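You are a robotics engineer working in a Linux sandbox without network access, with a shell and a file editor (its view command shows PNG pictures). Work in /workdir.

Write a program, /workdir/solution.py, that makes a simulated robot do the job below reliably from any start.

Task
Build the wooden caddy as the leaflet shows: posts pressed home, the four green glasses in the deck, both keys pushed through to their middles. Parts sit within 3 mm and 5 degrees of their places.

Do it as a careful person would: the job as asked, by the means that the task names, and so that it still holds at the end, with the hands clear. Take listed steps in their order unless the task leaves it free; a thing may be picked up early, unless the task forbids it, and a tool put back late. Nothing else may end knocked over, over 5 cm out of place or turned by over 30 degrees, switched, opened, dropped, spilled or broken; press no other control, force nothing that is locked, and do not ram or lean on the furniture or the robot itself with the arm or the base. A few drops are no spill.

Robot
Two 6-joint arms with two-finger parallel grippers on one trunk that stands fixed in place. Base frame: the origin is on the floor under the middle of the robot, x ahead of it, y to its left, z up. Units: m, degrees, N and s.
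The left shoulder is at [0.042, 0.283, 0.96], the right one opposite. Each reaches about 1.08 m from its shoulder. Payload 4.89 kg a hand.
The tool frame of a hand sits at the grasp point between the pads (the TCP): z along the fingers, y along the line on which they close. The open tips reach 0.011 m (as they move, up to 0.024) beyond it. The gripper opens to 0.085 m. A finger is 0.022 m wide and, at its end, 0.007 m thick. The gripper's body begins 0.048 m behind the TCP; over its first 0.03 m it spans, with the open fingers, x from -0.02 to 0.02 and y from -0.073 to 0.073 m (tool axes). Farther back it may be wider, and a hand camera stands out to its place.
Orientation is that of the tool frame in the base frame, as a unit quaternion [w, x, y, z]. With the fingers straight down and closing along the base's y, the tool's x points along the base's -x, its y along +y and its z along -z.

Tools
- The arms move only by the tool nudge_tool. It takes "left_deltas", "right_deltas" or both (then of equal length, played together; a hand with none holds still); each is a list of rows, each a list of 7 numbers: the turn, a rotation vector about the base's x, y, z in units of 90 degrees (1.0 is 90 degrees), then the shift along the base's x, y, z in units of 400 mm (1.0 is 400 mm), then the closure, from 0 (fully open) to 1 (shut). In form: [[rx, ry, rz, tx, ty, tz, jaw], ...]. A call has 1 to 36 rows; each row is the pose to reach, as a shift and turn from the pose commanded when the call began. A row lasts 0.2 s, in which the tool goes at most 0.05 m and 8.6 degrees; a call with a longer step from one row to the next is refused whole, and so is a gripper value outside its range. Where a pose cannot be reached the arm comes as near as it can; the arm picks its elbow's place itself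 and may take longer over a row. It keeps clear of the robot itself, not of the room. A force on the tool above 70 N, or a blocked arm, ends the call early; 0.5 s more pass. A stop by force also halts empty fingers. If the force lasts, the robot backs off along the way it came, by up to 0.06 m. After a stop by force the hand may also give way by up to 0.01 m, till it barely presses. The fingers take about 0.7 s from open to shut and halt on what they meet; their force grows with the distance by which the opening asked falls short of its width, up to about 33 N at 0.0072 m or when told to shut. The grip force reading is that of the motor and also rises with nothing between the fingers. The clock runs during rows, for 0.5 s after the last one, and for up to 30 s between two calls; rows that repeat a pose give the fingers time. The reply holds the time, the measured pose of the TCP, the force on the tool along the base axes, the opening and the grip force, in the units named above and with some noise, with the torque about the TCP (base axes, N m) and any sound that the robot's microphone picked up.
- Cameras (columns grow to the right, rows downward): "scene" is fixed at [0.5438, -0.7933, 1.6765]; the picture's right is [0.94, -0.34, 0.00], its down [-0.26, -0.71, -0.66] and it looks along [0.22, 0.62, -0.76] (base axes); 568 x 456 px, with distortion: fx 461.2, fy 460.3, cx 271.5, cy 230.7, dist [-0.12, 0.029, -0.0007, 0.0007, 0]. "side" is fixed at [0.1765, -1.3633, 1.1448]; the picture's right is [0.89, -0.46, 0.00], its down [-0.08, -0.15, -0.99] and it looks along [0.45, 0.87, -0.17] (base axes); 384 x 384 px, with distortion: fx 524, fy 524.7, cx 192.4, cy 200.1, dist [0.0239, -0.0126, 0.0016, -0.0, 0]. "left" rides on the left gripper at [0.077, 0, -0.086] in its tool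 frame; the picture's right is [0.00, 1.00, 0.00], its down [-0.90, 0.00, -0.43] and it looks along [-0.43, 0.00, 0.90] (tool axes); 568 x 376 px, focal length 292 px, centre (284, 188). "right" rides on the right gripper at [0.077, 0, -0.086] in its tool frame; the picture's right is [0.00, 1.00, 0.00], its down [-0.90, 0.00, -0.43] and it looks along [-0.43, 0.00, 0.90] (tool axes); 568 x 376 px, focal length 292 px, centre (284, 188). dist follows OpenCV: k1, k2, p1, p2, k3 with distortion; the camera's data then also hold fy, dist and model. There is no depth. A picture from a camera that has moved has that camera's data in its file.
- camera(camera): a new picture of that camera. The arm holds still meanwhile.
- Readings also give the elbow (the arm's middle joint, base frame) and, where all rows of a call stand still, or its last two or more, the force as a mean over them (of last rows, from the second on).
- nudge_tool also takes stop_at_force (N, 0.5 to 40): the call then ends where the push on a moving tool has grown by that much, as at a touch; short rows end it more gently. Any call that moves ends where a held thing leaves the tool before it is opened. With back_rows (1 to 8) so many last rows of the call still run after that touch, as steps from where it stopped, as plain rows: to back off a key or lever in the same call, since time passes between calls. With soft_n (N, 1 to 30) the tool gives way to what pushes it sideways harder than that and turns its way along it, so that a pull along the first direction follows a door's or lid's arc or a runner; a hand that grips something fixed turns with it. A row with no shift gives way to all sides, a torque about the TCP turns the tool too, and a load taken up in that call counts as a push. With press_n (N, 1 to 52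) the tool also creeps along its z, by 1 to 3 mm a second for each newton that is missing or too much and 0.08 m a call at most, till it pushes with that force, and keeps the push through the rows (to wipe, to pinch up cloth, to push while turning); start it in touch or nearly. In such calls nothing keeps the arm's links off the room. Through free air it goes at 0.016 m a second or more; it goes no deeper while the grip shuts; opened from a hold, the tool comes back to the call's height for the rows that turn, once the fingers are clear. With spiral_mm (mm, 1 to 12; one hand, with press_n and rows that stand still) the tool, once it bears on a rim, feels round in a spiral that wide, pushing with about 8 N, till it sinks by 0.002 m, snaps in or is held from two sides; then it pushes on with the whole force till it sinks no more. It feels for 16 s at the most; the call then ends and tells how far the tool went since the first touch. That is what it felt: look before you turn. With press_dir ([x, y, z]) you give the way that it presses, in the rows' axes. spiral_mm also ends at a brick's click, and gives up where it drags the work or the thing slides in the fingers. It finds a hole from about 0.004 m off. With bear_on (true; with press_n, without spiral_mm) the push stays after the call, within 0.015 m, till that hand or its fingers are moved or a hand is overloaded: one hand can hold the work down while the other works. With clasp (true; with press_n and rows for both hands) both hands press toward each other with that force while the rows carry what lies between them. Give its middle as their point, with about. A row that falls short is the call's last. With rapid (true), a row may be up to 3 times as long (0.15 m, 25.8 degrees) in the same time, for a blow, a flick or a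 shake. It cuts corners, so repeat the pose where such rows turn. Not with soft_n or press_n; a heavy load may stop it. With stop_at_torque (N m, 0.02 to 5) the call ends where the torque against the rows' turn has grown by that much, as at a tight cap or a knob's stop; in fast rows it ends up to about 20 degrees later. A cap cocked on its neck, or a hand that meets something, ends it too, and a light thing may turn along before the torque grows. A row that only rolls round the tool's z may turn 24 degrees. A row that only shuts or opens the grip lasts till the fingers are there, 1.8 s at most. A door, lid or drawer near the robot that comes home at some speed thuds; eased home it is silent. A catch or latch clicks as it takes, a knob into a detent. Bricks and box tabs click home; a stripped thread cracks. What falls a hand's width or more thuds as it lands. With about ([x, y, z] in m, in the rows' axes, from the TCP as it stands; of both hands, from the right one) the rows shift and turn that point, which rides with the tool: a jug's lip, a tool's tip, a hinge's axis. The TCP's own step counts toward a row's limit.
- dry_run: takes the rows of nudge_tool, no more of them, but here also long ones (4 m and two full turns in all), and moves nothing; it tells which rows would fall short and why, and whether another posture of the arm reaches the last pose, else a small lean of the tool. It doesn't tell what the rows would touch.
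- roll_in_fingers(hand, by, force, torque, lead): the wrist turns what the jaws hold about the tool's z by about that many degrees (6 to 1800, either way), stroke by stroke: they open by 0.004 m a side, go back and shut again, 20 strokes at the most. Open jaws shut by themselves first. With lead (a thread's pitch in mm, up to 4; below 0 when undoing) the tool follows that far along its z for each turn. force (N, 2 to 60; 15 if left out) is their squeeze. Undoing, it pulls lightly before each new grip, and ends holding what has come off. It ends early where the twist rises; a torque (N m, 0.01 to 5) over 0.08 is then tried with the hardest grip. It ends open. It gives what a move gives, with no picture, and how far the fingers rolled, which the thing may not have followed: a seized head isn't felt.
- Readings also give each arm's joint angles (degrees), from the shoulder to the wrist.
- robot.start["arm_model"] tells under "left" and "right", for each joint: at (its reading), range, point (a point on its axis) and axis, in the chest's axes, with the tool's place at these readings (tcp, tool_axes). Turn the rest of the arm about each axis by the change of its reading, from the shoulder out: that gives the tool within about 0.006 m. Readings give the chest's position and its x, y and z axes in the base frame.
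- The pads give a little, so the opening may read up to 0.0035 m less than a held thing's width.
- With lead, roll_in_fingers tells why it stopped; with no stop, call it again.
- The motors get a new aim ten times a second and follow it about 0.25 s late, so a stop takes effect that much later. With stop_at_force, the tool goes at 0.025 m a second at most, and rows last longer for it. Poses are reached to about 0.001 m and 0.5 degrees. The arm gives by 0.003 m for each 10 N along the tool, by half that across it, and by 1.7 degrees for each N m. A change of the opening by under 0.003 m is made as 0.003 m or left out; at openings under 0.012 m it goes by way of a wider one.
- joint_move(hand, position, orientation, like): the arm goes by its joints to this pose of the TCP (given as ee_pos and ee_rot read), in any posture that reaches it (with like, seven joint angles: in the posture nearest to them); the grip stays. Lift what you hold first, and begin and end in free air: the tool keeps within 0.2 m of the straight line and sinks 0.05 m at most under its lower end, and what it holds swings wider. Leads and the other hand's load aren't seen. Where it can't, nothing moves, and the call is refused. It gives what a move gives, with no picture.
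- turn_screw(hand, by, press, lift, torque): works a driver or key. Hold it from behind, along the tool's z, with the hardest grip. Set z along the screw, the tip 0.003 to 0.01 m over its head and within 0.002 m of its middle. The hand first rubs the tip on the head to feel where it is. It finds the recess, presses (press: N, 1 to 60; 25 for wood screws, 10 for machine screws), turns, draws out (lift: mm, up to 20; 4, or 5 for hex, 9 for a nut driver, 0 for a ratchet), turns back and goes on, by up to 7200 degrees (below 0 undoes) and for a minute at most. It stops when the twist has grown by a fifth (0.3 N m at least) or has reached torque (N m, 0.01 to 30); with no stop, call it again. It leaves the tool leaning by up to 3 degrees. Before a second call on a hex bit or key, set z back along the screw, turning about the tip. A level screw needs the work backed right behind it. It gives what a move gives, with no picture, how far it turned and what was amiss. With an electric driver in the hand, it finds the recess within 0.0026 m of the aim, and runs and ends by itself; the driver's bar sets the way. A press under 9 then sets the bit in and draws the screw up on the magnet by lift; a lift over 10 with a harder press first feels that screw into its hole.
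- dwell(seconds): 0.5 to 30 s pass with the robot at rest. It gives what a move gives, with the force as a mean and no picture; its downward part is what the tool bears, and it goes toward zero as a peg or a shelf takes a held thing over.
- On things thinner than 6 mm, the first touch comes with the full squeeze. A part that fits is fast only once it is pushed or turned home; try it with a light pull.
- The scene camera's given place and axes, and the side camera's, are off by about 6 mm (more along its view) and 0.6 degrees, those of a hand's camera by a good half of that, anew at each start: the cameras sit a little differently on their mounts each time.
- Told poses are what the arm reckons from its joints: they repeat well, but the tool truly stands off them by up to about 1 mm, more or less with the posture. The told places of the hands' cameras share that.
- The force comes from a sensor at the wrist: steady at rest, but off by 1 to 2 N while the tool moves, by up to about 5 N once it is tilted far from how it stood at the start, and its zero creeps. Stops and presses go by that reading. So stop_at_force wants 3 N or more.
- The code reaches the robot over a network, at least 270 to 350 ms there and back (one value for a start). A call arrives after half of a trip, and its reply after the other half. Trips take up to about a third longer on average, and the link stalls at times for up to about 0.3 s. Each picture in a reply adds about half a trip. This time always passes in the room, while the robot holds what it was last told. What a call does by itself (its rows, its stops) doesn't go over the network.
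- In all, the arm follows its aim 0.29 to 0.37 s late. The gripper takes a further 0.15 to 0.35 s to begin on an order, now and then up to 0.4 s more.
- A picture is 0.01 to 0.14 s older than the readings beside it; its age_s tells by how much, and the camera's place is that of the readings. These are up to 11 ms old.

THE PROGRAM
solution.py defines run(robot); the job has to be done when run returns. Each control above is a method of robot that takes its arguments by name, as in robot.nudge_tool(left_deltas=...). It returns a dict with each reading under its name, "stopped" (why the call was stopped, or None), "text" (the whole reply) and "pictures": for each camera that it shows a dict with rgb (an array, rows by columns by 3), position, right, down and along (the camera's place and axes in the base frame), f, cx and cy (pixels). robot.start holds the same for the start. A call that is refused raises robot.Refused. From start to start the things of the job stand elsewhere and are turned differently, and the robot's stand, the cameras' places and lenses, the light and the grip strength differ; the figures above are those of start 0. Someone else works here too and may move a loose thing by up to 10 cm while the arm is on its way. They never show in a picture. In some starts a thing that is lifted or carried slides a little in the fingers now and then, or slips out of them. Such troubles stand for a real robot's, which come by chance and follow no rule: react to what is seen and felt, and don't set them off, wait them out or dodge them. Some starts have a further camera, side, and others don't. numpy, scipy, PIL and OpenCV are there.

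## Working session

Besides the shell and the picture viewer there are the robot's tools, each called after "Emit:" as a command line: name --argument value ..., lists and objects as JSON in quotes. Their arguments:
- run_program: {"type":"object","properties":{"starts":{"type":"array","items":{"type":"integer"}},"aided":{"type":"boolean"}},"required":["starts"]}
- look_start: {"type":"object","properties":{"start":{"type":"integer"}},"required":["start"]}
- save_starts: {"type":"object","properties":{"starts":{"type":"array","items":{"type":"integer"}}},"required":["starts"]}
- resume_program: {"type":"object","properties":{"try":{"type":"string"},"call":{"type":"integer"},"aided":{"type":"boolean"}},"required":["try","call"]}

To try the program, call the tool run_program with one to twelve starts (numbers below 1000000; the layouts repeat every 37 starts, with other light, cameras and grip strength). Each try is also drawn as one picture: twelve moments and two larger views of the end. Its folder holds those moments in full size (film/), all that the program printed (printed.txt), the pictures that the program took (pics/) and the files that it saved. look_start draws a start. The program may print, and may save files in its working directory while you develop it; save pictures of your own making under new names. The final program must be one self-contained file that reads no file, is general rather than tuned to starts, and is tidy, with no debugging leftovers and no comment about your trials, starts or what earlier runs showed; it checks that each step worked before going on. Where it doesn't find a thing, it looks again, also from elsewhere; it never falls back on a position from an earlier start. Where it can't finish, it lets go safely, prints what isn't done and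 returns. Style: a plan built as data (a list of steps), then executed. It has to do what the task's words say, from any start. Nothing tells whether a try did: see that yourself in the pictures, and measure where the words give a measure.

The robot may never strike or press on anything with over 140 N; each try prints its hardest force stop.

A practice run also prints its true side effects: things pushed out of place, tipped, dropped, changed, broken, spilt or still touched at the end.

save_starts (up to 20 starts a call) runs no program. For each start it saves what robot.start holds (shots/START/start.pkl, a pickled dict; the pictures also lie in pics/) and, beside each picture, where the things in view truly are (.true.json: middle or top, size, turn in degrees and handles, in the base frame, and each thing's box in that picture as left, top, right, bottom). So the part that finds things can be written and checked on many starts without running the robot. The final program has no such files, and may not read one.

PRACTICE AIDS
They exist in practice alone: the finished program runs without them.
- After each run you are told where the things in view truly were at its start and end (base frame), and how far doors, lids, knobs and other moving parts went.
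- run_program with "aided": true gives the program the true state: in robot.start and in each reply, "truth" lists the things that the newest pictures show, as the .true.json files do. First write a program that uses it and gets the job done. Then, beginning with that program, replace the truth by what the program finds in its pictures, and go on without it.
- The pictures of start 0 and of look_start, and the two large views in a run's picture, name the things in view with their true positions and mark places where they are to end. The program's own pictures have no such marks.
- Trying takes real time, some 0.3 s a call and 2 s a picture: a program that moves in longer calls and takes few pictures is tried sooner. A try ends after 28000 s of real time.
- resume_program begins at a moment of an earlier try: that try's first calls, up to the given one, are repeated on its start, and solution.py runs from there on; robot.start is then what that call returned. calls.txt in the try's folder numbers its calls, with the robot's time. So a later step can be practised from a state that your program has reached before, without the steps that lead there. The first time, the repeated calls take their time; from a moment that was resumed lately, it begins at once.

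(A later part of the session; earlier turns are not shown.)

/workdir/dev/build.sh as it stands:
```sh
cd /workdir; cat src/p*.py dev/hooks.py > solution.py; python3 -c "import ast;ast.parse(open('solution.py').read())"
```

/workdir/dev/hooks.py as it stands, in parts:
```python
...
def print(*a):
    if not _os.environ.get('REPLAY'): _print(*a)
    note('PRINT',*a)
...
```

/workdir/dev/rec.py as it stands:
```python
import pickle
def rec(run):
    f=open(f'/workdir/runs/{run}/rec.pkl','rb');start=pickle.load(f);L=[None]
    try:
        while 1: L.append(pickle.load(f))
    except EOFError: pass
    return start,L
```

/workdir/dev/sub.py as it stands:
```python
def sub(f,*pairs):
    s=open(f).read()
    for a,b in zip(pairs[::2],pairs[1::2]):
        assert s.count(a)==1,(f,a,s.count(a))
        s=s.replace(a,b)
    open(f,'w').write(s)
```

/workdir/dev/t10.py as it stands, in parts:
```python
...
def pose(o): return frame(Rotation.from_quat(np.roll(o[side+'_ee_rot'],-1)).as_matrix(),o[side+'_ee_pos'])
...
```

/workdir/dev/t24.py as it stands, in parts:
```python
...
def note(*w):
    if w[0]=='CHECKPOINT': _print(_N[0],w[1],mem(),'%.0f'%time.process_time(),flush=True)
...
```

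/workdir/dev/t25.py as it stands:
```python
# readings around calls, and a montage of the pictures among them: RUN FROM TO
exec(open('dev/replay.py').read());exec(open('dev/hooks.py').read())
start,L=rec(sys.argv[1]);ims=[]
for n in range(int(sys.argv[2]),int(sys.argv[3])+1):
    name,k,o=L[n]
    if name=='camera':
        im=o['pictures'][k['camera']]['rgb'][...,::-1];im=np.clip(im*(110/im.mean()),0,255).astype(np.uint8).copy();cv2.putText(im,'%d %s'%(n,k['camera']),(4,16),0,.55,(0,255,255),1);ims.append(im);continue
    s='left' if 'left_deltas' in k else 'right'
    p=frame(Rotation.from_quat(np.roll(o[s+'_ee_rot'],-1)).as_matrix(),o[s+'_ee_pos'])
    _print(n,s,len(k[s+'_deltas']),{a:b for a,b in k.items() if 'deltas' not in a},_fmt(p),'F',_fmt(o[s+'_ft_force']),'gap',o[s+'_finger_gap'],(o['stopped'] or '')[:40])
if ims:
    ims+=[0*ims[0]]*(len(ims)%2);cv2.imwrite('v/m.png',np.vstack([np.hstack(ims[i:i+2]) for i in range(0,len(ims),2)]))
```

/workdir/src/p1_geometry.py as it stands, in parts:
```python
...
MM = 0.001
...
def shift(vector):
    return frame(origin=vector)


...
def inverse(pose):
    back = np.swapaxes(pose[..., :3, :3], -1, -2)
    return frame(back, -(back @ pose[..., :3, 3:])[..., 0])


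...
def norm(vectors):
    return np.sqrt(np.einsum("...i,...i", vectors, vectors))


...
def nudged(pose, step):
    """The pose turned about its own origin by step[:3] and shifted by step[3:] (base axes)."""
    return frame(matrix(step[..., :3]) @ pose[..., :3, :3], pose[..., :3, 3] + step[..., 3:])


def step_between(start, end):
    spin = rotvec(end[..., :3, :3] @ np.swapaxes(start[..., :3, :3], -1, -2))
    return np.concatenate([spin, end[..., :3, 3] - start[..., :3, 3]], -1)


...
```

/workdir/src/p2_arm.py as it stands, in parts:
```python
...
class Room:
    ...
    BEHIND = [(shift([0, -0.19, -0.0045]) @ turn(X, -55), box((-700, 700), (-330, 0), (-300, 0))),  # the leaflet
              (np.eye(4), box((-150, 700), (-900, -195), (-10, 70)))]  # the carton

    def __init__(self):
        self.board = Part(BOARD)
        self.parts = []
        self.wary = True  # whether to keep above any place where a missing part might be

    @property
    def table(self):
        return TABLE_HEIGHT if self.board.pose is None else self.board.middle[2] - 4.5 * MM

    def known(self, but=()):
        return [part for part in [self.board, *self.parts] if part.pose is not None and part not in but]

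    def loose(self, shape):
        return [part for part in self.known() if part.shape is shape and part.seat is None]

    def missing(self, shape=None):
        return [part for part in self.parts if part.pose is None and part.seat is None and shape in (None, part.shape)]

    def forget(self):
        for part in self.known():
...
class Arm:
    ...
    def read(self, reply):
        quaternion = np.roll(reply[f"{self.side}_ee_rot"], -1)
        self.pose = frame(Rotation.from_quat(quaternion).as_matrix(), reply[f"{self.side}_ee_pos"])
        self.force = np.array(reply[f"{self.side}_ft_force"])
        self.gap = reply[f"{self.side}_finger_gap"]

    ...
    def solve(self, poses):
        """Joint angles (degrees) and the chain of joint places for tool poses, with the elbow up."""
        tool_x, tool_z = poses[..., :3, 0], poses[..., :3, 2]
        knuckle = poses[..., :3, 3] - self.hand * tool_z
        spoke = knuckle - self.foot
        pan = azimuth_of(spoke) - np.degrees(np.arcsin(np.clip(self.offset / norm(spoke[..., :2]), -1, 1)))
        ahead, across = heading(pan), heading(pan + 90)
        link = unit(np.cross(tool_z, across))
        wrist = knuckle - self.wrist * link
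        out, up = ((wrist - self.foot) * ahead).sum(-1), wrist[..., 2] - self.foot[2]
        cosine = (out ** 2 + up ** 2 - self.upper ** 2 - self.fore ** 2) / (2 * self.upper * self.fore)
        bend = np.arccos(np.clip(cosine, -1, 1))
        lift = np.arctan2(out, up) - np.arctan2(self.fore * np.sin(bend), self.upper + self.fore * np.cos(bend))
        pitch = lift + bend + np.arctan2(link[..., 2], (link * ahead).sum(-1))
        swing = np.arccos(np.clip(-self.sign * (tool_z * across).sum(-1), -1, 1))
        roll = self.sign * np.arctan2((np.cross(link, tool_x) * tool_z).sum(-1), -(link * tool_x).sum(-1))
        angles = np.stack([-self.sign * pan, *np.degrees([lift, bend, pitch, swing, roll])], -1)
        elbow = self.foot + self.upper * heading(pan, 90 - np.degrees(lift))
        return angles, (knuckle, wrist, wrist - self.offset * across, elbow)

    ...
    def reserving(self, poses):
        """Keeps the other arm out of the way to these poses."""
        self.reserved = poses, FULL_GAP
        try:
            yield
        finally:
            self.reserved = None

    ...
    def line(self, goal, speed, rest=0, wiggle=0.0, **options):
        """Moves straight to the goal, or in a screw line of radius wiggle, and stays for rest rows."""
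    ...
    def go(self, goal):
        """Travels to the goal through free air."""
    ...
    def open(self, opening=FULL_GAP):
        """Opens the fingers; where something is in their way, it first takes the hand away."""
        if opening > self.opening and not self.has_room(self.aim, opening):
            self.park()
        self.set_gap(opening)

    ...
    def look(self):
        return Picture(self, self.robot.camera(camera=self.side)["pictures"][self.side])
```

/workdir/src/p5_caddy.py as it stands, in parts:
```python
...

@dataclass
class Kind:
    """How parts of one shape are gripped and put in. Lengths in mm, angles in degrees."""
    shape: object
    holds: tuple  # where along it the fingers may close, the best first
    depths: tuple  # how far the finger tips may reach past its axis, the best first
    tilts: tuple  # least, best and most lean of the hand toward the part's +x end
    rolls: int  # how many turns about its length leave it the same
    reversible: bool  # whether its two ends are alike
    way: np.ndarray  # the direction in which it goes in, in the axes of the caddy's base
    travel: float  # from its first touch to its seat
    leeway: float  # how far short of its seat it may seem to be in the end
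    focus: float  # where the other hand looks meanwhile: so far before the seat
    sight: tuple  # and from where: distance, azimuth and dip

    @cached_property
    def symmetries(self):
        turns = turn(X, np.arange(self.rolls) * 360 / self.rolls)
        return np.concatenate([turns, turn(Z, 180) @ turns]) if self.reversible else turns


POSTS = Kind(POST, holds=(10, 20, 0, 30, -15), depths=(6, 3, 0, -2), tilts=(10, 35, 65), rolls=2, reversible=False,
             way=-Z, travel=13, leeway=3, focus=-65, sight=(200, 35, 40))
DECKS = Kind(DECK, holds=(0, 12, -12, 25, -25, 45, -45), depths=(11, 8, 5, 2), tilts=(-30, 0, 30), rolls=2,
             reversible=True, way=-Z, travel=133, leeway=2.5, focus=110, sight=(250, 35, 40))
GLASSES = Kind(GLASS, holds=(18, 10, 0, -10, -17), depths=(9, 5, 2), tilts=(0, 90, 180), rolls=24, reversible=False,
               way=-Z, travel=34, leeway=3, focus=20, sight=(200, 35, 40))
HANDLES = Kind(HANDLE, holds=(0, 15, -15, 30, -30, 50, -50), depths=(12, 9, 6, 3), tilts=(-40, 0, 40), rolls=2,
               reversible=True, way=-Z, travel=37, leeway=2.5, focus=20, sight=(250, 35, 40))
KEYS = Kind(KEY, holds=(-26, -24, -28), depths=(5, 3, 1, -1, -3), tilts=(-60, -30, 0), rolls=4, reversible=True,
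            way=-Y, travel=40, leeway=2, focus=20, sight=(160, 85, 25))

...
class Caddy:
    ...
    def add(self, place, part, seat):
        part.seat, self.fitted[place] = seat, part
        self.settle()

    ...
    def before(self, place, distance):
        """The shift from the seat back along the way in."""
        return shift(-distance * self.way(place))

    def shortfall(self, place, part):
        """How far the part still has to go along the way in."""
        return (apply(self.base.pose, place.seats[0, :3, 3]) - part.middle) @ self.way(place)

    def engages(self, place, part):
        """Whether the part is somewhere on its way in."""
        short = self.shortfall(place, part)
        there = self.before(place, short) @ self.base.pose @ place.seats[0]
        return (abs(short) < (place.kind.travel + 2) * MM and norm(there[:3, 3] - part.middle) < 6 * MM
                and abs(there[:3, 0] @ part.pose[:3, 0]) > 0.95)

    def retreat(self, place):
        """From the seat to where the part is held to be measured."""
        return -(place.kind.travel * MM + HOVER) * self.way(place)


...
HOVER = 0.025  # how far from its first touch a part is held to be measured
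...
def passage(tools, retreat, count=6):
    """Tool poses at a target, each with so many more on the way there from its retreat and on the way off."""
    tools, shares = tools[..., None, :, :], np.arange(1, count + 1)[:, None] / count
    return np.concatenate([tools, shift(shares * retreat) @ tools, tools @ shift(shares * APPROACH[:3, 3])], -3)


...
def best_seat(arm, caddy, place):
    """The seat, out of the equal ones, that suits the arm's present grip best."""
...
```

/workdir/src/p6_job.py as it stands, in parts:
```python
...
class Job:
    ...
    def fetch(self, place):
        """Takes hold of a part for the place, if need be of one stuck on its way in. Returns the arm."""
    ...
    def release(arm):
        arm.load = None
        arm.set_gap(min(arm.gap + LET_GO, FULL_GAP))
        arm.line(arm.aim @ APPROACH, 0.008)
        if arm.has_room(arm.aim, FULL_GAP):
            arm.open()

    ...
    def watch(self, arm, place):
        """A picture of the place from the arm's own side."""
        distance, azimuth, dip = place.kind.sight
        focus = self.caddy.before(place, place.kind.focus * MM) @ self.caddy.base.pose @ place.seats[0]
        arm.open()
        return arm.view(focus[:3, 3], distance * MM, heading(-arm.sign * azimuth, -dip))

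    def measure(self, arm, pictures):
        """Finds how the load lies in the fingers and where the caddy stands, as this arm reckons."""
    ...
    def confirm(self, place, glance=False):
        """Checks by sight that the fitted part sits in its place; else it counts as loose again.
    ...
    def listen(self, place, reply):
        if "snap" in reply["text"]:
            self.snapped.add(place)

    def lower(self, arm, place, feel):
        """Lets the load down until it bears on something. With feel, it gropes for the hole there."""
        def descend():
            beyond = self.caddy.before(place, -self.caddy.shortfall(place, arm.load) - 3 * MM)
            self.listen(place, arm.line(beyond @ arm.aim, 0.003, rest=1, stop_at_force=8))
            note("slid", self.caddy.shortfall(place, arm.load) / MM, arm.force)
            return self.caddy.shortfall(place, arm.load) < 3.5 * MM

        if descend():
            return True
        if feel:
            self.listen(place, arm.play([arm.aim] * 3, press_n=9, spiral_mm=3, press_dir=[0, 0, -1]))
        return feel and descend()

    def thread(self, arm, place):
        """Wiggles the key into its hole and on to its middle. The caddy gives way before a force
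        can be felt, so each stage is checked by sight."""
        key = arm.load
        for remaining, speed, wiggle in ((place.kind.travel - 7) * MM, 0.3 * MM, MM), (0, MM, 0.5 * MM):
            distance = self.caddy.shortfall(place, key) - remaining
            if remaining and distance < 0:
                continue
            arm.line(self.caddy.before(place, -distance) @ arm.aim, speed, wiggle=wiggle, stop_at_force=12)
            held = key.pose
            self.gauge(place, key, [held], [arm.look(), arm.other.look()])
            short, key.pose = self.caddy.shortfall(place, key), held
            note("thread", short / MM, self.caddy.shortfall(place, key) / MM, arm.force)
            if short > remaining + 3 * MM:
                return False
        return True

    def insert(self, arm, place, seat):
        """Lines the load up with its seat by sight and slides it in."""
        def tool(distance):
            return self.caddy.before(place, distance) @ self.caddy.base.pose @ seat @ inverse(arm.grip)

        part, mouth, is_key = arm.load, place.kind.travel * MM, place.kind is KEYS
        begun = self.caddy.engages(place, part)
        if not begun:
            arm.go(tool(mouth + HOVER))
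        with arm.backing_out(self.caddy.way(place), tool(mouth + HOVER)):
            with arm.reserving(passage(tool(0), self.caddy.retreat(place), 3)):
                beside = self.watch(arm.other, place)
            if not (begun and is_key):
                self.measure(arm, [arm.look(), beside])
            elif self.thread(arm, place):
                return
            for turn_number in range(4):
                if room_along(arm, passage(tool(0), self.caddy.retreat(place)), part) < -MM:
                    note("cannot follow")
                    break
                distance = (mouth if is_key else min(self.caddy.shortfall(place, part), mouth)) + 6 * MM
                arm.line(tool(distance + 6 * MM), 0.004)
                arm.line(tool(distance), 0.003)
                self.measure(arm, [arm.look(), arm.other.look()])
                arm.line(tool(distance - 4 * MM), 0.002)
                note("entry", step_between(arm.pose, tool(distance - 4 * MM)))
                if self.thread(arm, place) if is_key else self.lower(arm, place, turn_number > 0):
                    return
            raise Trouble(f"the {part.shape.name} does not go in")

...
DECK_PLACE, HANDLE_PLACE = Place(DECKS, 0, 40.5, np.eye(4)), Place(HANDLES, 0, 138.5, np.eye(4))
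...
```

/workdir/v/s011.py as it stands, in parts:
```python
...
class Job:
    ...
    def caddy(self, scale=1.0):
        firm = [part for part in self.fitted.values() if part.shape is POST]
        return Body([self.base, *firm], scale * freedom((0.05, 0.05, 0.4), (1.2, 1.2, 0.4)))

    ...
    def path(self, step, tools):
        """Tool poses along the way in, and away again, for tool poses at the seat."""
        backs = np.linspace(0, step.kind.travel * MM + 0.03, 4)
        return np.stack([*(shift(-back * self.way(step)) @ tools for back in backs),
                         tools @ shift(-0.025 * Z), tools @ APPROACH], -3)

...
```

```bash
cd /workdir; python3 dev/sum.py 020; sed -n '/CHECKPOINT lower/,/CHECKPOINT put glass 1/p' runs/020_start177/notes.txt | cut -c1-190
```

```text
020_start114 ang=1.7 base=0.62 err.d=0.61 err.g=1.9 err.h=0.49 err.k=1.5 err.p=1.4 held.d=0.69 held.g=0.55 held.h=0.7 held.k=0.67 held.p=0.66 pick.g=0.57 pick.k=0.58 pick.w=0.81 press=25 rock=0.33 seat.d=0.73 seat.g=0.59 seat.h=0.64 seat.k=0.57 seat.p=0.67 snaps=2
     #38 exam g 0.58; #44 exam g 0.58; #211 ! the glass slipped out of the fingers; #211 search 1 [glass]; #329 ! The caddy is built.; 989s
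020_start119 ang=1.2 base=0.64 err.d=0.71 err.g=0.72 err.h=0.57 err.k=2.7 err.p=1.3 held.d=0.67 held.g=0.6 held.h=0.74 held.k=0.65 held.p=0.69 pick.g=0.7 pick.k=0.53 pick.w=0.78 press=25 rock=0.29 seat.d=0.69 seat.g=0.61 seat.h=0.67 seat.k=0.57 seat.p=0.67 snaps=2
     #288 slide k 4.8mm 1.1d; #314 ! The caddy is built.; 1149s
020_start139 ang=1.4 base=0.66 err.d=0.8 err.g=1.9 err.h=0.66 err.k=1.2 err.p=1.3 held.d=0.66 held.g=0.6 held.h=0.68 held.k=0.64 held.p=0.6 pick.g=0.55 pick.k=0.52 pick.w=0.063 press=25 rock=0.42 seat.d=0.68 seat.g=0.48 seat.h=0.66 seat.k=0.54 seat.p=0.57 snaps=2
     #38 exam g 0.56; #71 ! the post is not where it was; #71 search 1 [post]; #318 ! The caddy is built.; 1020s
020_start142 ang=1.4 base=0.65 err.d=0.91 err.g=1.4 err.h=0.5 err.k=1.1 err.p=2.3 held.d=0.64 held.g=0.55 held.h=0.7 held.k=0.66 held.p=0.7 pick.g=0.58 pick.k=0.51 pick.w=0.8 press=25 rock=0.63 seat.d=0.67 seat.g=0.49 seat.h=0.64 seat.k=0.57 seat.p=0.64 snaps=2
     #38 exam g 0.54; #193 ! no hand can get a grip on the glass; #193 search 5 [caddy glass handle key key]; #341 ! The caddy is built.; 1142s
020_start145 ang=1.7 base=0.56 err.d=1.3 err.g=2.1 err.h=0.76 err.k=2.3 err.p=1.2 held.d=0.71 held.g=0.5 held.h=0.72 held.k=0.65 held.p=0.69 pick.g=0.58 pick.k=0.52 pick.w=0.77 press=25 rock=0.28 seat.d=0.69 seat.g=0.59 seat.h=0.65 seat.k=0.59 seat.p=0.65 snaps=2
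     #45 slide p 4.3mm 1.0d; #70 ! the post slipped out of the fingers; #70 search 1 [post]; #89 slide p 2.6mm 1.1d; #143 slide g 3.2mm 0.9d; #218 slide g 3.2mm 1.4d; #321 ! The caddy is built.; 1023s
020_start177 ang=1.8 base=0.53 err.d=0.59 err.g=0.83 err.h=0.92 err.k=1.4 err.p=1.4 held.d=0.61 held.g=0.54 held.h=0.77 held.k=0.63 held.p=0.66 pick.g=0.57 pick.k=0.5 pick.w=0.8 press=25 rock=0.39 seat.d=0.63 seat.g=0.46 seat.h=0.58 seat.k=0.54 seat.p=0.63 snaps=2
     #38 exam g 0.62; #118 caught d 87.0; #122 slide d 4.1mm 0.9d; #124 caught d 86.7; #125 STOPPED stopped in row 3 (left hand): it sank and bears again, or; #126 caught d 86.0; #130 slide d 3.9mm 0.9d; #132 caught d 86.5; #134 caught d 84.8; #138 slide d 4.4mm 0.9d; #140 caught d 85.1; #142 caught d 82.8; #143 ! the deck does not go in; #145 REACH; #146 ! the left arm stopped short; #146 search 9 [caddy deck glass glass glass glass handle key key]; #147 HEARD heard: thud; #210 caught d 85.7; #214 slide d 4.4mm 0.9d; #216 caught d 85.9; #295 ! the right arm has no free way; #328 ! the handle slipped out of the fingers; #328 search 1 [handle]; #345 slide h 2.9mm 1.1d; #351 caught h 36.2; #424 ! The caddy is built.; 1684s
#99 CHECKPOINT lower the deck over the posts
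#99 grip 1.65
#103 pick left deck 0.82 <0.12 0.017 0.009|-0.19 -0.45 0.013> p[734.7 30.7 792.0] x[0.00 -0.98 0.17] z[-0.00 -0.17 -0.98] 0.082
#107 gap 0.058 None
#112 measure [[0.63 0.84] [0.63 0.84] [0.63 0.84]] <-0.14 -0.020 0.072|-0.32 0.069 0.67> <0.006 -0.00 0.25|1.20 -0.76 0.52>
#116 measure [[0.64 0.83] [0.64 0.83] [0.64 0.83]] <0.080 0.098 0.00|0.090 0.038 -0.099> <0.009 -0.00 -0.040|-0.17 0.021 0.100>
#117 entry <0.13 -0.20 -0.38|-0.10 0.16 -0.64>
#118 slid 87.0 [-0.70 0.40 0.90]
#122 measure [[0.63 0.66] [0.62 0.68] [0.62 0.68]] <-0.18 4.08 -0.062|-0.47 -0.025 0.34> <0.030 0.018 -0.47|-0.40 1.06 0.74>
#123 entry <0.58 -0.24 -0.16|-0.55 -1.72 -2.88>
#124 slid 86.7 [0.40 2.90 0.10]
#125 STOPPED stopped in row 3 (left hand): it sank and bears again, or is held from two sides; the commanded pose is now the measured one
#126 slid 86.0 [1.00 2.70 0.40]
#130 measure [[0.61 0.68] [0.61 0.68] [0.61 0.68]] <-0.16 3.91 -0.15|0.015 -0.00 -0.23> <0.053 0.015 -0.84|-0.97 1.02 0.69>
#131 entry <0.49 -0.21 -0.089|-0.63 -0.55 -2.14>
#132 slid 86.5 [-0.10 -0.10 -4.70]
#134 slid 84.8 [1.00 -3.20 0.60]
#138 measure [[0.61 0.71] [0.61 0.72] [0.61 0.72]] <-0.053 4.36 -0.24|0.054 0.071 -0.14> <0.046 0.012 -0.20|0.13 0.21 0.93>
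#139 entry <0.61 0.26 -0.27|0.067 -0.17 -1.98>
#140 slid 85.1 [-0.10 0.40 -4.60]
#142 slid 82.8 [-0.90 -2.80 -1.60]
#143 PRINT lower the deck over the posts: the deck does not go in
#143 CHECKPOINT lower the deck over the posts
#145 REACH
#146 PRINT lower the deck over the posts: the left arm stopped short
#146 CHECKPOINT lower the deck over the posts
#146 search 9 [caddy deck glass glass glass glass handle key key]
#147 HEARD heard: thud
#184 plausible caddy 0.50 0.66 p[841.8 40.2 780.4] x[0.029 1.00 0.00] z[0.00 -0.00 1.00]
#184 plausible handle 0.50 0.81 p[654.8 30.2 785.8] x[-0.00 1.00 -0.00] z[-0.00 0.00 1.00]
#184 plausible key 0.50 0.62 p[890.7 316.2 783.4] x[-1.00 -0.022 0.049] z[0.050 -0.026 1.00]
#184 plausible key 0.50 0.60 p[891.4 255.3 783.3] x[-1.00 0.00 0.047] z[0.047 0.025 1.00]
#184 plausible glass 0.50 0.58 p[741.8 -213.1 801.4] x[-0.00 0.00 1.00] z[-1.00 -0.00 -0.00]
#184 plausible glass 0.50 0.57 p[751.4 -360.8 782.5] x[-0.14 -0.99 0.090] z[0.009 0.090 1.00]
#184 plausible glass 0.50 0.54 p[910.2 -360.0 782.4] x[0.006 -1.00 0.077] z[0.00 0.077 1.00]
#184 plausible glass 0.50 0.54 p[662.0 -287.6 801.7] x[-0.00 0.00 1.00] z[-1.00 0.00 -0.00]
#184 plausible glass 0.28 0.29 p[885.2 490.0 780.2] x[-0.10 -0.99 0.11] z[0.009 0.11 0.99]
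#192 grip 1.90
#194 pick left deck 0.80 <-0.008 -0.087 -0.15|-0.19 -0.27 -0.17> p[734.5 27.6 791.8] x[0.00 0.98 0.17] z[-0.00 0.17 -0.98] 0.082
#198 gap 0.058 None
#204 measure [[0.64 0.80] [0.64 0.80] [0.64 0.80]] <-0.20 0.021 0.11|0.84 0.12 -0.39> <-0.00 -0.021 -0.040|0.27 -0.82 -0.30>
#208 measure [[0.64 0.78] [0.64 0.78] [0.64 0.78]] <-0.093 0.21 0.018|0.047 0.019 -0.059> <-0.00 -0.012 -0.007|0.066 -0.15 -0.082>
#209 entry <0.11 0.12 -0.17|0.22 -0.34 0.37>
#210 slid 85.7 [-0.90 0.10 1.80]
#214 measure [[0.64 0.53] [0.64 0.56] [0.64 0.56]] <-0.21 4.33 -0.085|-0.71 -0.12 0.60> <0.033 0.00 -0.40|-0.81 1.44 0.29>
#215 entry <0.17 0.13 0.10|-0.087 -0.34 -0.68>
#216 slid 85.9 [-2.00 4.00 0.40]
#218 slid -1.22 [-1.40 1.70 3.90]
#223 gauge [0.63 0.14 0.048 0.083 0.20] caddy <-0.021 -0.39 -0.43|-1.27 1.74 0.18>
#223 confirm <-0.089 0.91 0.027|-0.48 -0.15 -0.30>
#223 CHECKPOINT put glass 1 in the deck
```

```bash
cd /workdir && sed -i "s/'gap',o\[s+'_finger_gap'\]/'T',_fmt(o[s+'_wrist_torque']),'gap',o[s+'_finger_gap']/" dev/t25.py && python3 dev/t25.py 020_start177 114 126 | cut -c1-230;  python3 dev/t25.py 020_start177 142 148 | cut -c1-230; python3 - <<'E'
import sys;sys.path.insert(0,'dev')
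from rec import rec
s,L=rec('020_start177');t=L[145][2]['text'];print(t[:700])
E
sed -n '/CHECKPOINT put glass 4/,/CHECKPOINT lay/p' runs/020_start177/notes.txt | cut -c1-170; python3 dev/t25.py 020_start177 288 299 | cut -c1-200
```

```text
114 left 2 {} p[851.1 30.6 967.0] x[0.010 -0.98 0.17] z[-0.00 -0.17 -0.98] F [-0.50 -0.20 -0.40] T [0.040 -0.050 0.040] gap 0.058 
117 left 2 {} p[850.9 30.4 964.0] x[0.010 -0.98 0.17] z[-0.00 -0.17 -0.98] F [-0.20 0.30 0.00] T [-0.040 0.00 0.040] gap 0.058 
118 left 36 {'stop_at_force': 8} p[850.8 30.5 915.3] x[0.008 -0.98 0.19] z[0.00 -0.19 -0.98] F [-0.70 0.40 0.90] T [-0.30 0.030 0.020] gap 0.058 stopped in row 20 (left hand): the force
119 left 4 {} p[851.0 30.2 925.2] x[-0.00 -0.99 0.16] z[0.006 -0.16 -0.99] F [-0.30 0.10 -5.40] T [-0.030 -0.020 0.020] gap 0.058 
120 left 2 {} p[850.5 30.6 921.7] x[-0.00 -0.99 0.17] z[-0.00 -0.17 -0.99] F [-0.50 0.30 -4.90] T [-0.050 -0.050 0.030] gap 0.058 
123 left 2 {} p[850.9 32.2 921.4] x[-0.00 -0.99 0.11] z[-0.00 -0.11 -0.99] F [0.20 2.70 1.00] T [-0.26 -0.020 0.16] gap 0.058 
124 left 33 {'stop_at_force': 8} p[850.8 32.4 916.3] x[-0.005 -0.99 0.11] z[-0.00 -0.11 -0.99] F [0.40 2.90 0.10] T [-0.26 0.00 0.13] gap 0.058 stopped in row 5 (left hand): the force 
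125 left 3 {'press_n': 9, 'spiral_mm': 3, 'press_dir': [0, 0, -1]} p[849.2 34.6 916.0] x[-0.007 -0.99 0.11] z[0.00 -0.11 -0.99] F [0.60 4.10 1.10] T [-0.13 0.010 0.020] gap 0.058 stopped in row 3 (left hand): it sank an
126 left 31 {'stop_at_force': 8} p[849.6 34.6 915.6] x[-0.007 -0.99 0.11] z[0.00 -0.11 -0.99] F [1.00 2.70 0.40] T [-0.20 0.020 0.030] gap 0.058 stopped in row 4 (left hand): the force 
142 left 30 {'stop_at_force': 8} p[850.9 32.4 913.6] x[-0.008 -1.00 -0.044] z[0.013 0.044 -1.00] F [-0.90 -2.80 -1.60] T [0.00 -0.020 0.00] gap 0.058 stopped in row 4 (left hand): the force 
143 left 18 {} p[851.8 34.4 984.3] x[-0.011 -1.00 -0.044] z[0.013 0.044 -1.00] F [-0.30 0.20 -4.80] T [-0.040 -0.040 -0.010] gap 0.058 
144 right 23 {} p[369.4 -489.9 1100.6] x[-1.00 0.00 0.00] z[-0.00 -0.00 -1.00] F [0.10 0.90 -0.40] T [-0.11 0.010 0.010] gap 0.0848 
145 left 36 {} p[850.7 34.6 988.9] x[-0.012 -1.00 -0.043] z[0.014 0.042 -1.00] F [-0.10 0.10 -4.90] T [0.00 -0.020 0.010] gap 0.058 
146 left 2 {'stop_at_force': 20} p[850.0 35.9 994.8] x[-0.012 -1.00 -0.043] z[0.017 0.042 -1.00] F [-0.10 -0.30 -4.90] T [0.040 -0.010 0.020] gap 0.058 
147 left 36 {'stop_at_force': 20} p[391.1 469.8 1096.6] x[-1.00 -0.066 -0.00] z[-0.00 0.010 -1.00] F [0.00 0.20 -0.50] T [-0.010 0.010 0.010] gap 0.058 
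148 left 6 {'stop_at_force': 20} p[370.1 490.2 1100.3] x[-1.00 -0.00 -0.006] z[0.006 -0.00 -1.00] F [0.00 -0.10 -0.50] T [0.020 0.00 0.020] gap 0.058 
t: 447.4
left_ee_pos: [0.8507, 0.0346, 0.9889]
left_ee_rot: [0.02, -0.702, 0.711, 0.01]
left_ft_force: [-0.1, 0.1, -4.9]
left_wrist_torque: [0.0, -0.02, 0.01]
left_finger_gap: 0.058
left_gripper_force: 33.0
left_joint angles: [17.9, 70.1, 0.0, 1.2, 71.3, 92.6, 107.2]
left_elbow: [0.4379, 0.29, 1.105]
left hand out of reach, approached as far as the arm can: row 1 (row 1: joint 3 at its end (1 is at the shoulder); short by 0.008 m and 0.0 degrees)
right_ee_pos: [0.3696, -0.4899, 1.1005]
right_ee_rot: [-0.002, 0.001, 1.0, -0.001]
right_ft_force: [-0.3, 0.7, -0.7]
right_wrist_torque: [-0.09, -0.03, 0.01]
right_finger_gap: 0.0848
right_gripper_force: 0.1
right_joint angles: [-37.5, -28.6, 0.0, 1
#294 CHECKPOINT put glass 4 in the deck
#294 grip 2.99
#295 PRINT put glass 4 in the deck: the right arm has no free way
#295 CHECKPOINT put glass 4 in the deck
#295 grip 3.98
#298 pick right glass 0.59 <-0.14 -0.00 0.38|0.69 0.26 0.030> p[911.3 -391.3 793.2] x[-0.00 0.57 0.82] z[-0.012 0.82 -0.57] 0.070
#302 gap 0.044 None
#309 measure [[0.60 0.58] [0.60 0.58] [0.60 0.58]] <0.75 0.20 -0.13|-0.21 -0.71 1.64> <-0.024 0.009 0.086|0.28 0.38 0.46>
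#313 measure [[0.54 0.54] [0.54 0.53] [0.55 0.53]] <0.22 -0.32 -0.18|-0.35 -0.093 0.17> <-0.006 0.011 -0.12|0.16 -0.19 -0.049>
#314 entry <0.27 -0.058 -0.033|-0.41 0.38 0.083>
#315 slid 1.10 [-2.10 -0.50 5.90]
#320 gauge [0.61 0.57 0.56 0.14 0.12] caddy <0.00 0.007 -0.014|0.37 -0.33 -0.23>
#320 confirm <-0.47 0.56 -0.057|-0.63 0.53 0.12>
#320 CHECKPOINT lay the handle on the posts
288 right 3 {} p[834.4 9.90 886.2] x[-0.51 -0.79 -0.34] z[0.17 0.30 -0.94] F [0.20 0.50 0.70] T [-0.16 0.070 0.00] gap 0.0448 
289 right 14 {'stop_at_force': 8} p[835.1 10.2 852.5] x[-0.50 -0.79 -0.35] z[0.17 0.30 -0.94] F [0.30 0.80 1.90] T [-0.18 0.040 0.020] gap 0.0448 stopped in row 14 (right hand): the forc
290 right 1 {} p[835.1 10.2 852.5] x[-0.50 -0.79 -0.35] z[0.17 0.30 -0.94] F [0.30 0.70 1.20] T [-0.18 0.10 0.020] gap 0.0516 
291 right 8 {} p[824.8 -7.80 908.6] x[-0.50 -0.79 -0.35] z[0.17 0.30 -0.94] F [0.30 0.80 0.00] T [-0.13 0.070 0.00] gap 0.0516 
292 right 1 {} p[824.8 -7.60 908.6] x[-0.50 -0.79 -0.35] z[0.17 0.30 -0.94] F [0.00 0.40 0.20] T [-0.090 0.040 0.00] gap 0.0852 
295 left 26 {'stop_at_force': 20} p[369.7 489.8 1100.1] x[-1.00 0.00 -0.00] z[-0.00 -0.00 -1.00] F [-0.80 0.50 0.60] T [-0.030 -0.10 0.00] gap 0.0852 
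296 right 36 {} p[846.6 -388.4 966.8] x[-0.20 0.60 0.78] z[0.006 0.79 -0.61] F [0.80 0.60 0.90] T [-0.22 0.14 0.090] gap 0.0852 
297 right 12 {} p[910.9 -440.6 827.2] x[-0.00 0.56 0.83] z[-0.008 0.83 -0.56] F [0.50 0.70 1.30] T [-0.25 0.090 0.060] gap 0.0852 
299 right 1 {} p[911.0 -440.6 827.4] x[-0.00 0.56 0.83] z[-0.007 0.83 -0.56] F [0.60 0.40 1.20] T [-0.22 0.11 0.070] gap 0.0704 
```

```bash
cd /workdir && cat dev/resume.py; cat dev/empty.py; grep CHECKPOINT runs/020_start177/notes.txt | cut -c1-50 | tr '\n' ' '; python3 - <<'E'
exec(open('dev/sub.py').read())
sub('src/p5_caddy.py','''    travel: float  # from its first touch to its seat
''','''    ledges: tuple  # how far before its seat it passes edges on which it may catch
''','''    @cached_property
    def symmetries(self):''','''    @property
    def travel(self):
        """From the part's first touch to its seat."""
        return self.ledges[0] + 2

    @cached_property
    def symmetries(self):''','travel=13,','ledges=(12,),','travel=133,','ledges=(131, 96),','travel=34,','ledges=(32,),','travel=37,','ledges=(35,),','travel=40,','ledges=(38,),',
'''    def engages(self''','''    def ledges(self, place, part):
        """The ledges that the part has still to pass, from the one on that it may have caught on."""
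        ledges = np.array(place.kind.ledges) * MM
        return ledges[max(np.sum(ledges > self.shortfall(place, part) - 4 * MM) - 1, 0):]

    def engages(self''')
sub('src/p2_arm.py','''        self.force = np.array(reply[f"{self.side}_ft_force"])
''','''        self.force, self.torque = (np.array(reply[f"{self.side}_{name}"]) for name in ("ft_force", "wrist_torque"))
''','''        bend = np.arccos(np.clip(cosine, -1, 1))
''','''        bend = np.arccos(np.clip(cosine, -1, 1)) - 5 * np.maximum(cosine - 1, 0)  # below 0 beyond its reach
''')
s=open('src/p6_job.py').read()
a=s.index('    def lower(');b=s.index('    def thread(')
s=s[:a]+'''    def lower(self, arm, place, ledges, wiggle):
        """Lets the load down to its seat, wiggling it past the ledges. A board that catches at one end
        tilts and jams before much force is felt, so the torque is checked at each ledge."""
        def descend(level, speed, **options):
            goal = self.caddy.before(place, level - self.caddy.shortfall(place, arm.load)) @ arm.aim
            reply = arm.line(goal, speed, rest=2, stop_at_force=8, **options)
            self.listen(place, reply)
            return not reply["stopped"]

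        for ledge in ledges:
            descend(ledge + 2 * MM, 2 * MM)
            free = arm.torque
            passed = descend(ledge - 3 * MM, 0.15 * MM, wiggle=wiggle)
            note("ledge", passed, norm((arm.torque - free)[:2]), self.caddy.shortfall(place, arm.load) / MM, arm.force)
            if not passed or norm((arm.torque - free)[:2]) > 0.15:
                return False
        descend(-3 * MM, 2 * MM)
        note("slid", self.caddy.shortfall(place, arm.load) / MM, arm.force)
        return self.caddy.shortfall(place, arm.load) < 3.5 * MM

'''+s[b:]
open('src/p6_job.py','w').write(s)
sub('src/p6_job.py','''                distance = (mouth if is_key else min(self.caddy.shortfall(place, part), mouth)) + 6 * MM
                arm.line(tool(distance + 6 * MM), 0.004)
                arm.line(tool(distance), 0.003)
                self.measure(arm, [arm.look(), arm.other.look()])
                arm.line(tool(distance - 4 * MM), 0.002)
                note("entry", step_between(arm.pose, tool(distance - 4 * MM)))
                if self.thread(arm, place) if is_key else self.lower(arm, place, turn_number > 0):
''','''                ledges = self.caddy.ledges(place, part)
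                arm.line(tool(ledges[0] + 14 * MM), 0.004)
                arm.line(tool(ledges[0] + 8 * MM), 0.003)
                self.measure(arm, [arm.look(), arm.other.look()])
                arm.line(tool(ledges[0] + 4 * MM), 0.002)
                note("entry", step_between(arm.pose, tool(ledges[0] + 4 * MM)))
                if self.thread(arm, place) if is_key else self.lower(arm, place, ledges, wiggle * MM):
''','for turn_number in range(4):','for wiggle in 1, 1.5, 1, 2:')
E
```

```text
# usage: resume.py RUN CALL script.py [orig run]  -> builds solution.py that restores the state and calls resumed(job)
import sys,pickle,base64,os
run,n,script=sys.argv[1],int(sys.argv[2]),sys.argv[3]
os.system('sh /workdir/dev/build.sh')
st=pickle.load(open(f'/workdir/runs/{(sys.argv[4:] or [run])[0]}/rec.pkl','rb'))
for p in st['pictures'].values(): p.pop('rgb')
d=pickle.load(open(f'/workdir/runs/{run}/cp.pkl','rb'))[n]
open('/workdir/solution.py','a').write('\n_STATE=%r\n'%base64.b64encode(pickle.dumps((st,d,n)))+open(script).read())
#0 CHECKPOINT find the parts #38 CHECKPOINT stand the right post in the base #62 CHECKPOINT press the right post home #68 CHECKPOINT stand the left post in the base #93 CHECKPOINT press the left post home #99 CHECKPOINT lower the deck over the posts #143 CHECKPOINT lower the deck over the posts #146 CHECKPOINT lower the deck over the posts #223 CHECKPOINT put glass 1 in the deck #246 CHECKPOINT put glass 2 in the deck #269 CHECKPOINT put glass 3 in the deck #294 CHECKPOINT put glass 4 in the deck #295 CHECKPOINT put glass 4 in the deck #320 CHECKPOINT lay the handle on the posts #328 CHECKPOINT lay the handle on the posts #362 CHECKPOINT push the left key through #390 CHECKPOINT push the right key through #418 CHECKPOINT check the left key again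 #422 CHECKPOINT take the hands away 
```

```bash
cd /workdir && cat > dev/x1.py <<'E'
def trial(job,place,plan):
    cd=job.caddy;arm=job.fetch(place);part,seat=arm.load,best_seat(arm,cd,place)
    tool=lambda d:cd.before(place,d)@cd.base.pose@seat@inverse(arm.grip)
    arm.go(tool(place.kind.travel*MM+HOVER))
    with arm.reserving(passage(tool(0),cd.retreat(place),3)): beside=job.watch(arm.other,place)
    job.measure(arm,[arm.look(),beside])
    for ledge,wig,(dx,dy,yaw) in plan:
        ledge*=MM
        arm.line(tool(ledge+8*MM),.002,rest=2);up=arm.force[2]
        g=arm.grip;job.measure(arm,[arm.look(),arm.other.look()])
        arm.line(nudged(tool(ledge+4*MM),np.array([0,0,np.radians(yaw),dx*MM,dy*MM,0])),.002)
        def descend(level,speed,**o): return not arm.line(cd.before(place,level-cd.shortfall(place,part))@arm.aim,speed,rest=2,stop_at_force=8,**o)['stopped']
        descend(ledge+2*MM,.002);free=arm.torque;f=arm.force;e=step_between(tool(ledge+2*MM),arm.pose)
        ok=descend(ledge-3*MM,.15*MM,wiggle=wig*MM)
        note('TRIAL',part.shape.name,'prev up',up,'prev slip',np.degrees(step_between(g,arm.grip)[1]),'|',ledge/MM,wig,e,ok,'dT',arm.torque-free,'dF',arm.force-f,cd.shortfall(place,part)/MM)
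    job.insert(arm,place,seat);job.release(arm);cd.add(place,part,seat);job.confirm(place,True)
def resumed(job):
    E=[(1.2,0,0),(0,0,.6),(-1,0,.5),(1.5,0,-.8),(0,0,0)]
    trial(job,DECK_PLACE,[(131,1,(0,1.2,0)),(131,1,(0,-1.5,0)),(131,1,(0,0,0))]+[(96,w,e) for w in (0,1,1.5) for e in E])
E
python3 dev/resume.py 020_start177 99 dev/x1.py
```

```text
(no output)
```

Emit:
resume_program --try "020_start177" --call 99

```text
start 177: the program ran to its end; ended at 687 s after 145 calls; force stops 0; side effects: none; picture: runs/021_start177/film.png
truly, at the start (base frame, m): pale key middle [0.89, 0.315, 0.784], turned -90.0 degrees; pale key middle [0.89, 0.255, 0.784], turned -90.0 degrees; caddy deck middle [0.735, 0.03, 0.783], turned -90.0 degrees; caddy handle middle [0.655, 0.03, 0.785], turned -90.0 degrees; green shot glass middle [0.662, -0.287, 0.801], turned -51.0 degrees; green shot glass middle [0.91, -0.359, 0.781], turned -2.0 degrees; green shot glass middle [0.742, -0.213, 0.801], turned -98.0 degrees; green shot glass middle [0.752, -0.359, 0.781], turned 17.0 degrees; caddy post middle [0.718, 0.325, 0.778], turned -2.0 degrees; caddy post middle [0.718, 0.247, 0.778], turned -2.0 degrees; long grey work board middle [0.78, 0.03, 0.769], turned -90.0 degrees; caddy base middle [0.85, 0.03, 0.779], turned -90.0 degrees
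truly, at the end (base frame, m): pale key middle [0.89, 0.315, 0.784], turned -90.0 degrees; pale key middle [0.89, 0.255, 0.784], turned -90.0 degrees; caddy deck middle [0.85, 0.03, 0.819], turned -89.0 degrees; caddy handle middle [0.655, 0.03, 0.785], turned -90.0 degrees; green shot glass middle [0.662, -0.287, 0.801], turned -51.0 degrees; green shot glass middle [0.91, -0.359, 0.781], turned -2.0 degrees; green shot glass middle [0.742, -0.213, 0.801], turned -98.0 degrees; green shot glass middle [0.752, -0.359, 0.781], turned 17.0 degrees; caddy post middle [0.851, -0.106, 0.862], turned -89.0 degrees; caddy post middle [0.848, 0.166, 0.862], turned -89.0 degrees; caddy base middle [0.85, 0.03, 0.779], turned -89.0 degrees; long grey work board middle [0.78, 0.03, 0.769], turned -90.0 degrees; table carton front wall middle [0.979, 0.21, 0.795], turned to -0.0 degrees (shut 0.0, open 90.0); table carton top flap middle [1.005, 0.21, 0.828], turned to -0.0 degrees (shut 0.0, open 100.0); shot glass middle [1.06, 0.132, 0.794], turned 125.0 degrees; shot glass middle [1.06, 0.184, 0.794], turned 0.0 degrees
truly, parts that move: table carton front wall turns from 0 (shut) to 90 (open) degrees: -0 at the start, -0 to -0 on the way, -0 at the end; table carton top flap turns from 0 (shut) to 100 (open) degrees: -0 at the start, -0 to -0 on the way, -0 at the end; table carton slotted tuck turns from 0 (shut) to 80 (open) degrees: 0 at the start, 0 to 0 on the way, 0 at the end
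```

```bash
cd /workdir && grep -E 'TRIAL|ledge|slid|HEARD' runs/021_start177/notes.txt | cut -d' ' -f4- | cut -c1-190; cat runs/021_start177/printed.txt | tail -5
```

```text
prev up -0.50 prev slip 0.17 | 131.0 1 <-0.20 0.073 0.13|0.52 0.96 0.64> True dT [-0.040 0.010 0.010] dF [0.100 -2.50 0.00] 128.2
prev up -0.60 prev slip -0.20 | 131.0 1 <0.48 -0.024 -0.10|0.068 -1.63 0.43> True dT [-0.020 0.020 0.00] dF [1.00 2.60 -0.100] 127.8
prev up -0.50 prev slip 0.14 | 131.0 1 <-0.39 -0.028 -0.12|-0.082 -0.31 -0.27> True dT [-0.030 -0.010 -0.020] dF [-0.100 0.10 0.20] 127.9
prev up -0.30 prev slip -0.093 | 96.0 0 <0.12 0.22 0.00|1.24 0.18 0.049> False dT [-0.080 0.060 -0.030] dF [0.40 0.00 1.60] 96.6
prev up -0.60 prev slip 0.017 | 96.0 0 <-0.22 -0.084 0.54|0.063 -0.10 -0.38> True dT [-0.29 0.020 -0.010] dF [-0.100 0.30 2.10] 94.5
prev up -0.60 prev slip 0.26 | 96.0 0 <0.26 -0.065 0.57|-1.07 -0.050 -0.25> True dT [-0.040 -0.060 -0.24] dF [-0.30 0.90 0.00] 93.5
prev up -0.70 prev slip -0.072 | 96.0 0 <0.100 -0.00 -0.83|1.55 0.21 0.52> True dT [0.24 0.040 0.00] dF [0.20 -0.70 2.50] 93.4
prev up -0.80 prev slip -0.98 | 96.0 0 <-0.14 -0.072 0.057|0.023 -0.20 -0.21> True dT [0.060 -0.020 0.020] dF [-0.40 -0.40 0.20] 93.3
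prev up -0.70 prev slip -0.14 | 96.0 1 <0.010 -0.11 0.089|0.95 0.26 0.41> True dT [-0.040 0.00 0.020] dF [-1.20 0.50 0.100] 92.4
prev up -0.60 prev slip -0.093 | 96.0 1 <0.10 0.077 0.60|0.17 -0.13 -0.34> True dT [0.090 -0.090 -0.21] dF [-1.60 -0.30 -0.50] 93.2
prev up -0.80 prev slip 0.043 | 96.0 1 <-0.095 0.030 0.21|-1.06 -0.10 -0.53> True dT [0.050 0.020 -0.18] dF [0.30 0.00 0.30] 93.0
prev up -1.00 prev slip -0.081 | 96.0 1 <-0.17 0.044 -0.74|1.63 0.28 -0.13> True dT [0.35 0.010 0.020] dF [0.30 -1.00 2.50] 93.9
prev up -0.60 prev slip -0.79 | 96.0 1 <-0.032 0.022 -0.27|-0.14 0.44 0.12> True dT [0.00 0.050 0.12] dF [-0.90 -0.50 -0.20] 93.1
prev up -0.70 prev slip -0.016 | 96.0 1.50 <-0.096 0.055 -0.19|1.24 -0.40 0.36> True dT [-0.080 -0.050 0.040] dF [-1.60 0.70 -0.30] 92.1
prev up -0.70 prev slip -0.35 | 96.0 1.50 <0.098 -0.37 0.46|0.16 -0.077 -0.019> True dT [-0.040 0.020 -0.26] dF [-1.20 0.20 -0.100] 92.8
prev up -0.50 prev slip 0.23 | 96.0 1.50 <-0.13 -0.083 0.14|-1.05 0.25 -0.42> True dT [-0.010 -0.080 -0.18] dF [-0.10 0.00 0.80] 93.5
prev up -0.60 prev slip -0.019 | 96.0 1.50 <0.055 0.16 -0.60|1.08 -0.41 0.66> True dT [0.24 0.010 0.010] dF [0.100 -1.00 2.70] 93.0
prev up -0.70 prev slip -1.25 | 96.0 1.50 <-0.41 0.017 0.099|0.24 -0.091 -0.050> True dT [-0.020 -0.030 0.030] dF [-1.00 -0.20 -0.10] 93.2
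0.022 93.3 [-1.00 0.10 -0.50]
[-0.30 1.40 5.50]
```

```bash
cd /workdir && python3 - <<'E'
exec(open('dev/sub.py').read())
sub('src/p5_caddy.py','''    ledges: tuple  # how far before its seat it passes edges on which it may catch
''','''    ledges: tuple  # how far before its seat it comes to edges on which it may catch
''','''        return self.ledges[0] + 2
''','''        return self.ledges[0]
''','ledges=(12,),','ledges=(14,),','ledges=(131, 96),','ledges=(133, 98),','ledges=(32,),','ledges=(34,),','ledges=(35,),','ledges=(37, 17),','ledges=(38,),','ledges=(40,),',
'''    def ledges(self, place, part):
        """The ledges that the part has still to pass, from the one on that it may have caught on."""
        ledges = np.array(place.kind.ledges) * MM
        return ledges[max(np.sum(ledges > self.shortfall(place, part) - 4 * MM) - 1, 0):]
''','''    def stages(self, place, part):
        """Where (mm before the seat) the stages of the way in begin that the part is not yet through."""
        levels = np.arange(place.kind.travel, -2, -STAGE)
        return levels[max(np.sum(levels > self.shortfall(place, part) / MM + 1) - 1, 0):]
''','''@dataclass
class Kind:''','''STAGE = 5  # mm that a part is let down between two checks


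@dataclass
class Kind:''')
s=open('src/p6_job.py').read()
a=s.index('    def lower(');b=s.index('    def thread(')
s=s[:a]+'''    def lower(self, arm, place, levels, wiggle):
        """Lets the load down to its seat, wiggling it at first and past the ledges. A board that catches
        at one end tilts and jams before much force is felt, so the torque is checked after each stage."""
        free = arm.torque
        for level in levels:
            distance = self.caddy.shortfall(place, arm.load) - max(level - STAGE, -3) * MM
            speed, radius = (0.15 * MM, wiggle) if level in (levels[0], *place.kind.ledges) else (2 * MM, 0)
            reply = arm.line(shift(-distance * Z) @ arm.aim, speed, rest=2, wiggle=radius, stop_at_force=8)
            self.listen(place, reply)
            note("stage", level, (arm.torque - free) @ self.caddy.base.pose[:3, 1], bool(reply["stopped"]))
            if reply["stopped"] or abs((arm.torque - free) @ self.caddy.base.pose[:3, 1]) > 0.16:
                break
        note("slid", self.caddy.shortfall(place, arm.load) / MM, arm.force)
        return self.caddy.shortfall(place, arm.load) < 3.5 * MM

'''+s[b:]
open('src/p6_job.py','w').write(s)
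sub('src/p6_job.py','''                ledges = self.caddy.ledges(place, part)
                arm.line(tool(ledges[0] + 14 * MM), 0.004)
                arm.line(tool(ledges[0] + 8 * MM), 0.003)
                self.measure(arm, [arm.look(), arm.other.look()])
                arm.line(tool(ledges[0] + 4 * MM), 0.002)
                note("entry", step_between(arm.pose, tool(ledges[0] + 4 * MM)))
                if self.thread(arm, place) if is_key else self.lower(arm, place, ledges, wiggle * MM):
''','''                levels = self.caddy.stages(place, part)
                arm.line(tool((levels[0] + 12) * MM), 0.004)
                arm.line(tool((levels[0] + 6) * MM), 0.003)
                self.measure(arm, [arm.look(), arm.other.look()])
                arm.line(tool((levels[0] + 2) * MM), 0.002, rest=2)
                note("entry", step_between(arm.pose, tool((levels[0] + 2) * MM)))
                if self.thread(arm, place) if is_key else self.lower(arm, place, levels, wiggle * MM):
''','for wiggle in 1, 1.5, 1, 2:','for wiggle in 1, 1.5, 1, 1.5, 1, 2:')
E
sed -n '/CHECKPOINT put glass 4/,/CHECKPOINT lay/p' runs/020_start142/notes.txt | grep -v -E 'measure|plausible (k|h|c)' | cut -c1-170; python3 dev/t25.py 020_start142 196 232 >/dev/null; python3 -c "
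import cv2;im=cv2.imread('/workdir/v/m.png');print(im.shape)"
```

```text
#193 CHECKPOINT put glass 4 in the deck
#193 grip None
#193 grip None
#193 grip None
#193 grip None
#193 grip None
#193 grip None
#193 grip None
#193 grip None
#193 grip None
#193 PRINT put glass 4 in the deck: no hand can get a grip on the glass
#193 CHECKPOINT put glass 4 in the deck
#193 search 5 [caddy glass handle key key]
#216 plausible glass 0.50 0.53 p[902.4 -353.1 781.8] x[0.28 -0.96 0.078] z[-0.018 0.076 1.00]
#216 plausible glass 0.28 0.33 p[840.9 501.3 780.1] x[0.059 0.99 0.091] z[-0.00 -0.091 1.00]
#216 grip None
#216 grip 8.95
#216 grip 1.38
#219 pick right glass 0.67 <-0.19 -0.054 -0.064|1.09 0.034 -0.31> p[900.7 -343.2 798.4] x[0.26 -0.90 -0.35] z[-0.099 0.33 -0.94] 0.044
#223 gap 0.041 None
#232 pick right glass 0.58 <0.032 0.21 0.00|-1.36 1.60 -0.16> p[806.3 -245.8 831.0] x[-0.48 0.84 -0.26] z[0.13 -0.22 -0.97] 0.070
#236 gap 0.045 None
#248 entry <0.081 -0.35 -0.099|-0.54 0.067 -0.18>
#249 slid 0.60 [-0.40 -0.60 7.20]
#254 gauge [0.49 0.44 0.43 0.43 0.090] caddy <0.00 -0.43 0.11|0.58 -0.27 0.54>
#254 confirm <-0.61 1.31 -0.10|-0.15 0.12 -1.21>
#254 CHECKPOINT lay the handle on the posts
(2256, 1136, 3)
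```

```bash
cd /workdir && python3 - <<'E'
import cv2,numpy as np,sys
sys.path.insert(0,'dev')
from rec import rec
s,L=rec('020_start142')
def pic(n): im=L[n][2]['pictures'][L[n][1]['camera']]['rgb'][...,::-1];return np.clip(im*(110/im.mean()),0,255).astype(np.uint8)
ns=[n for n in range(194,220) if L[n][0]=='camera' and L[n][1]['camera']=='right'];print(ns)
sc=cv2.resize(s['pictures']['scene']['rgb'][130:318,200:484,::-1],None,fx=2,fy=2)
cv2.imwrite('v/m.png',np.vstack([np.hstack([pic(ns[0]),pic(ns[1])]),np.hstack([pic(219),sc])]))
E
```

```text
[201, 203, 219]
```

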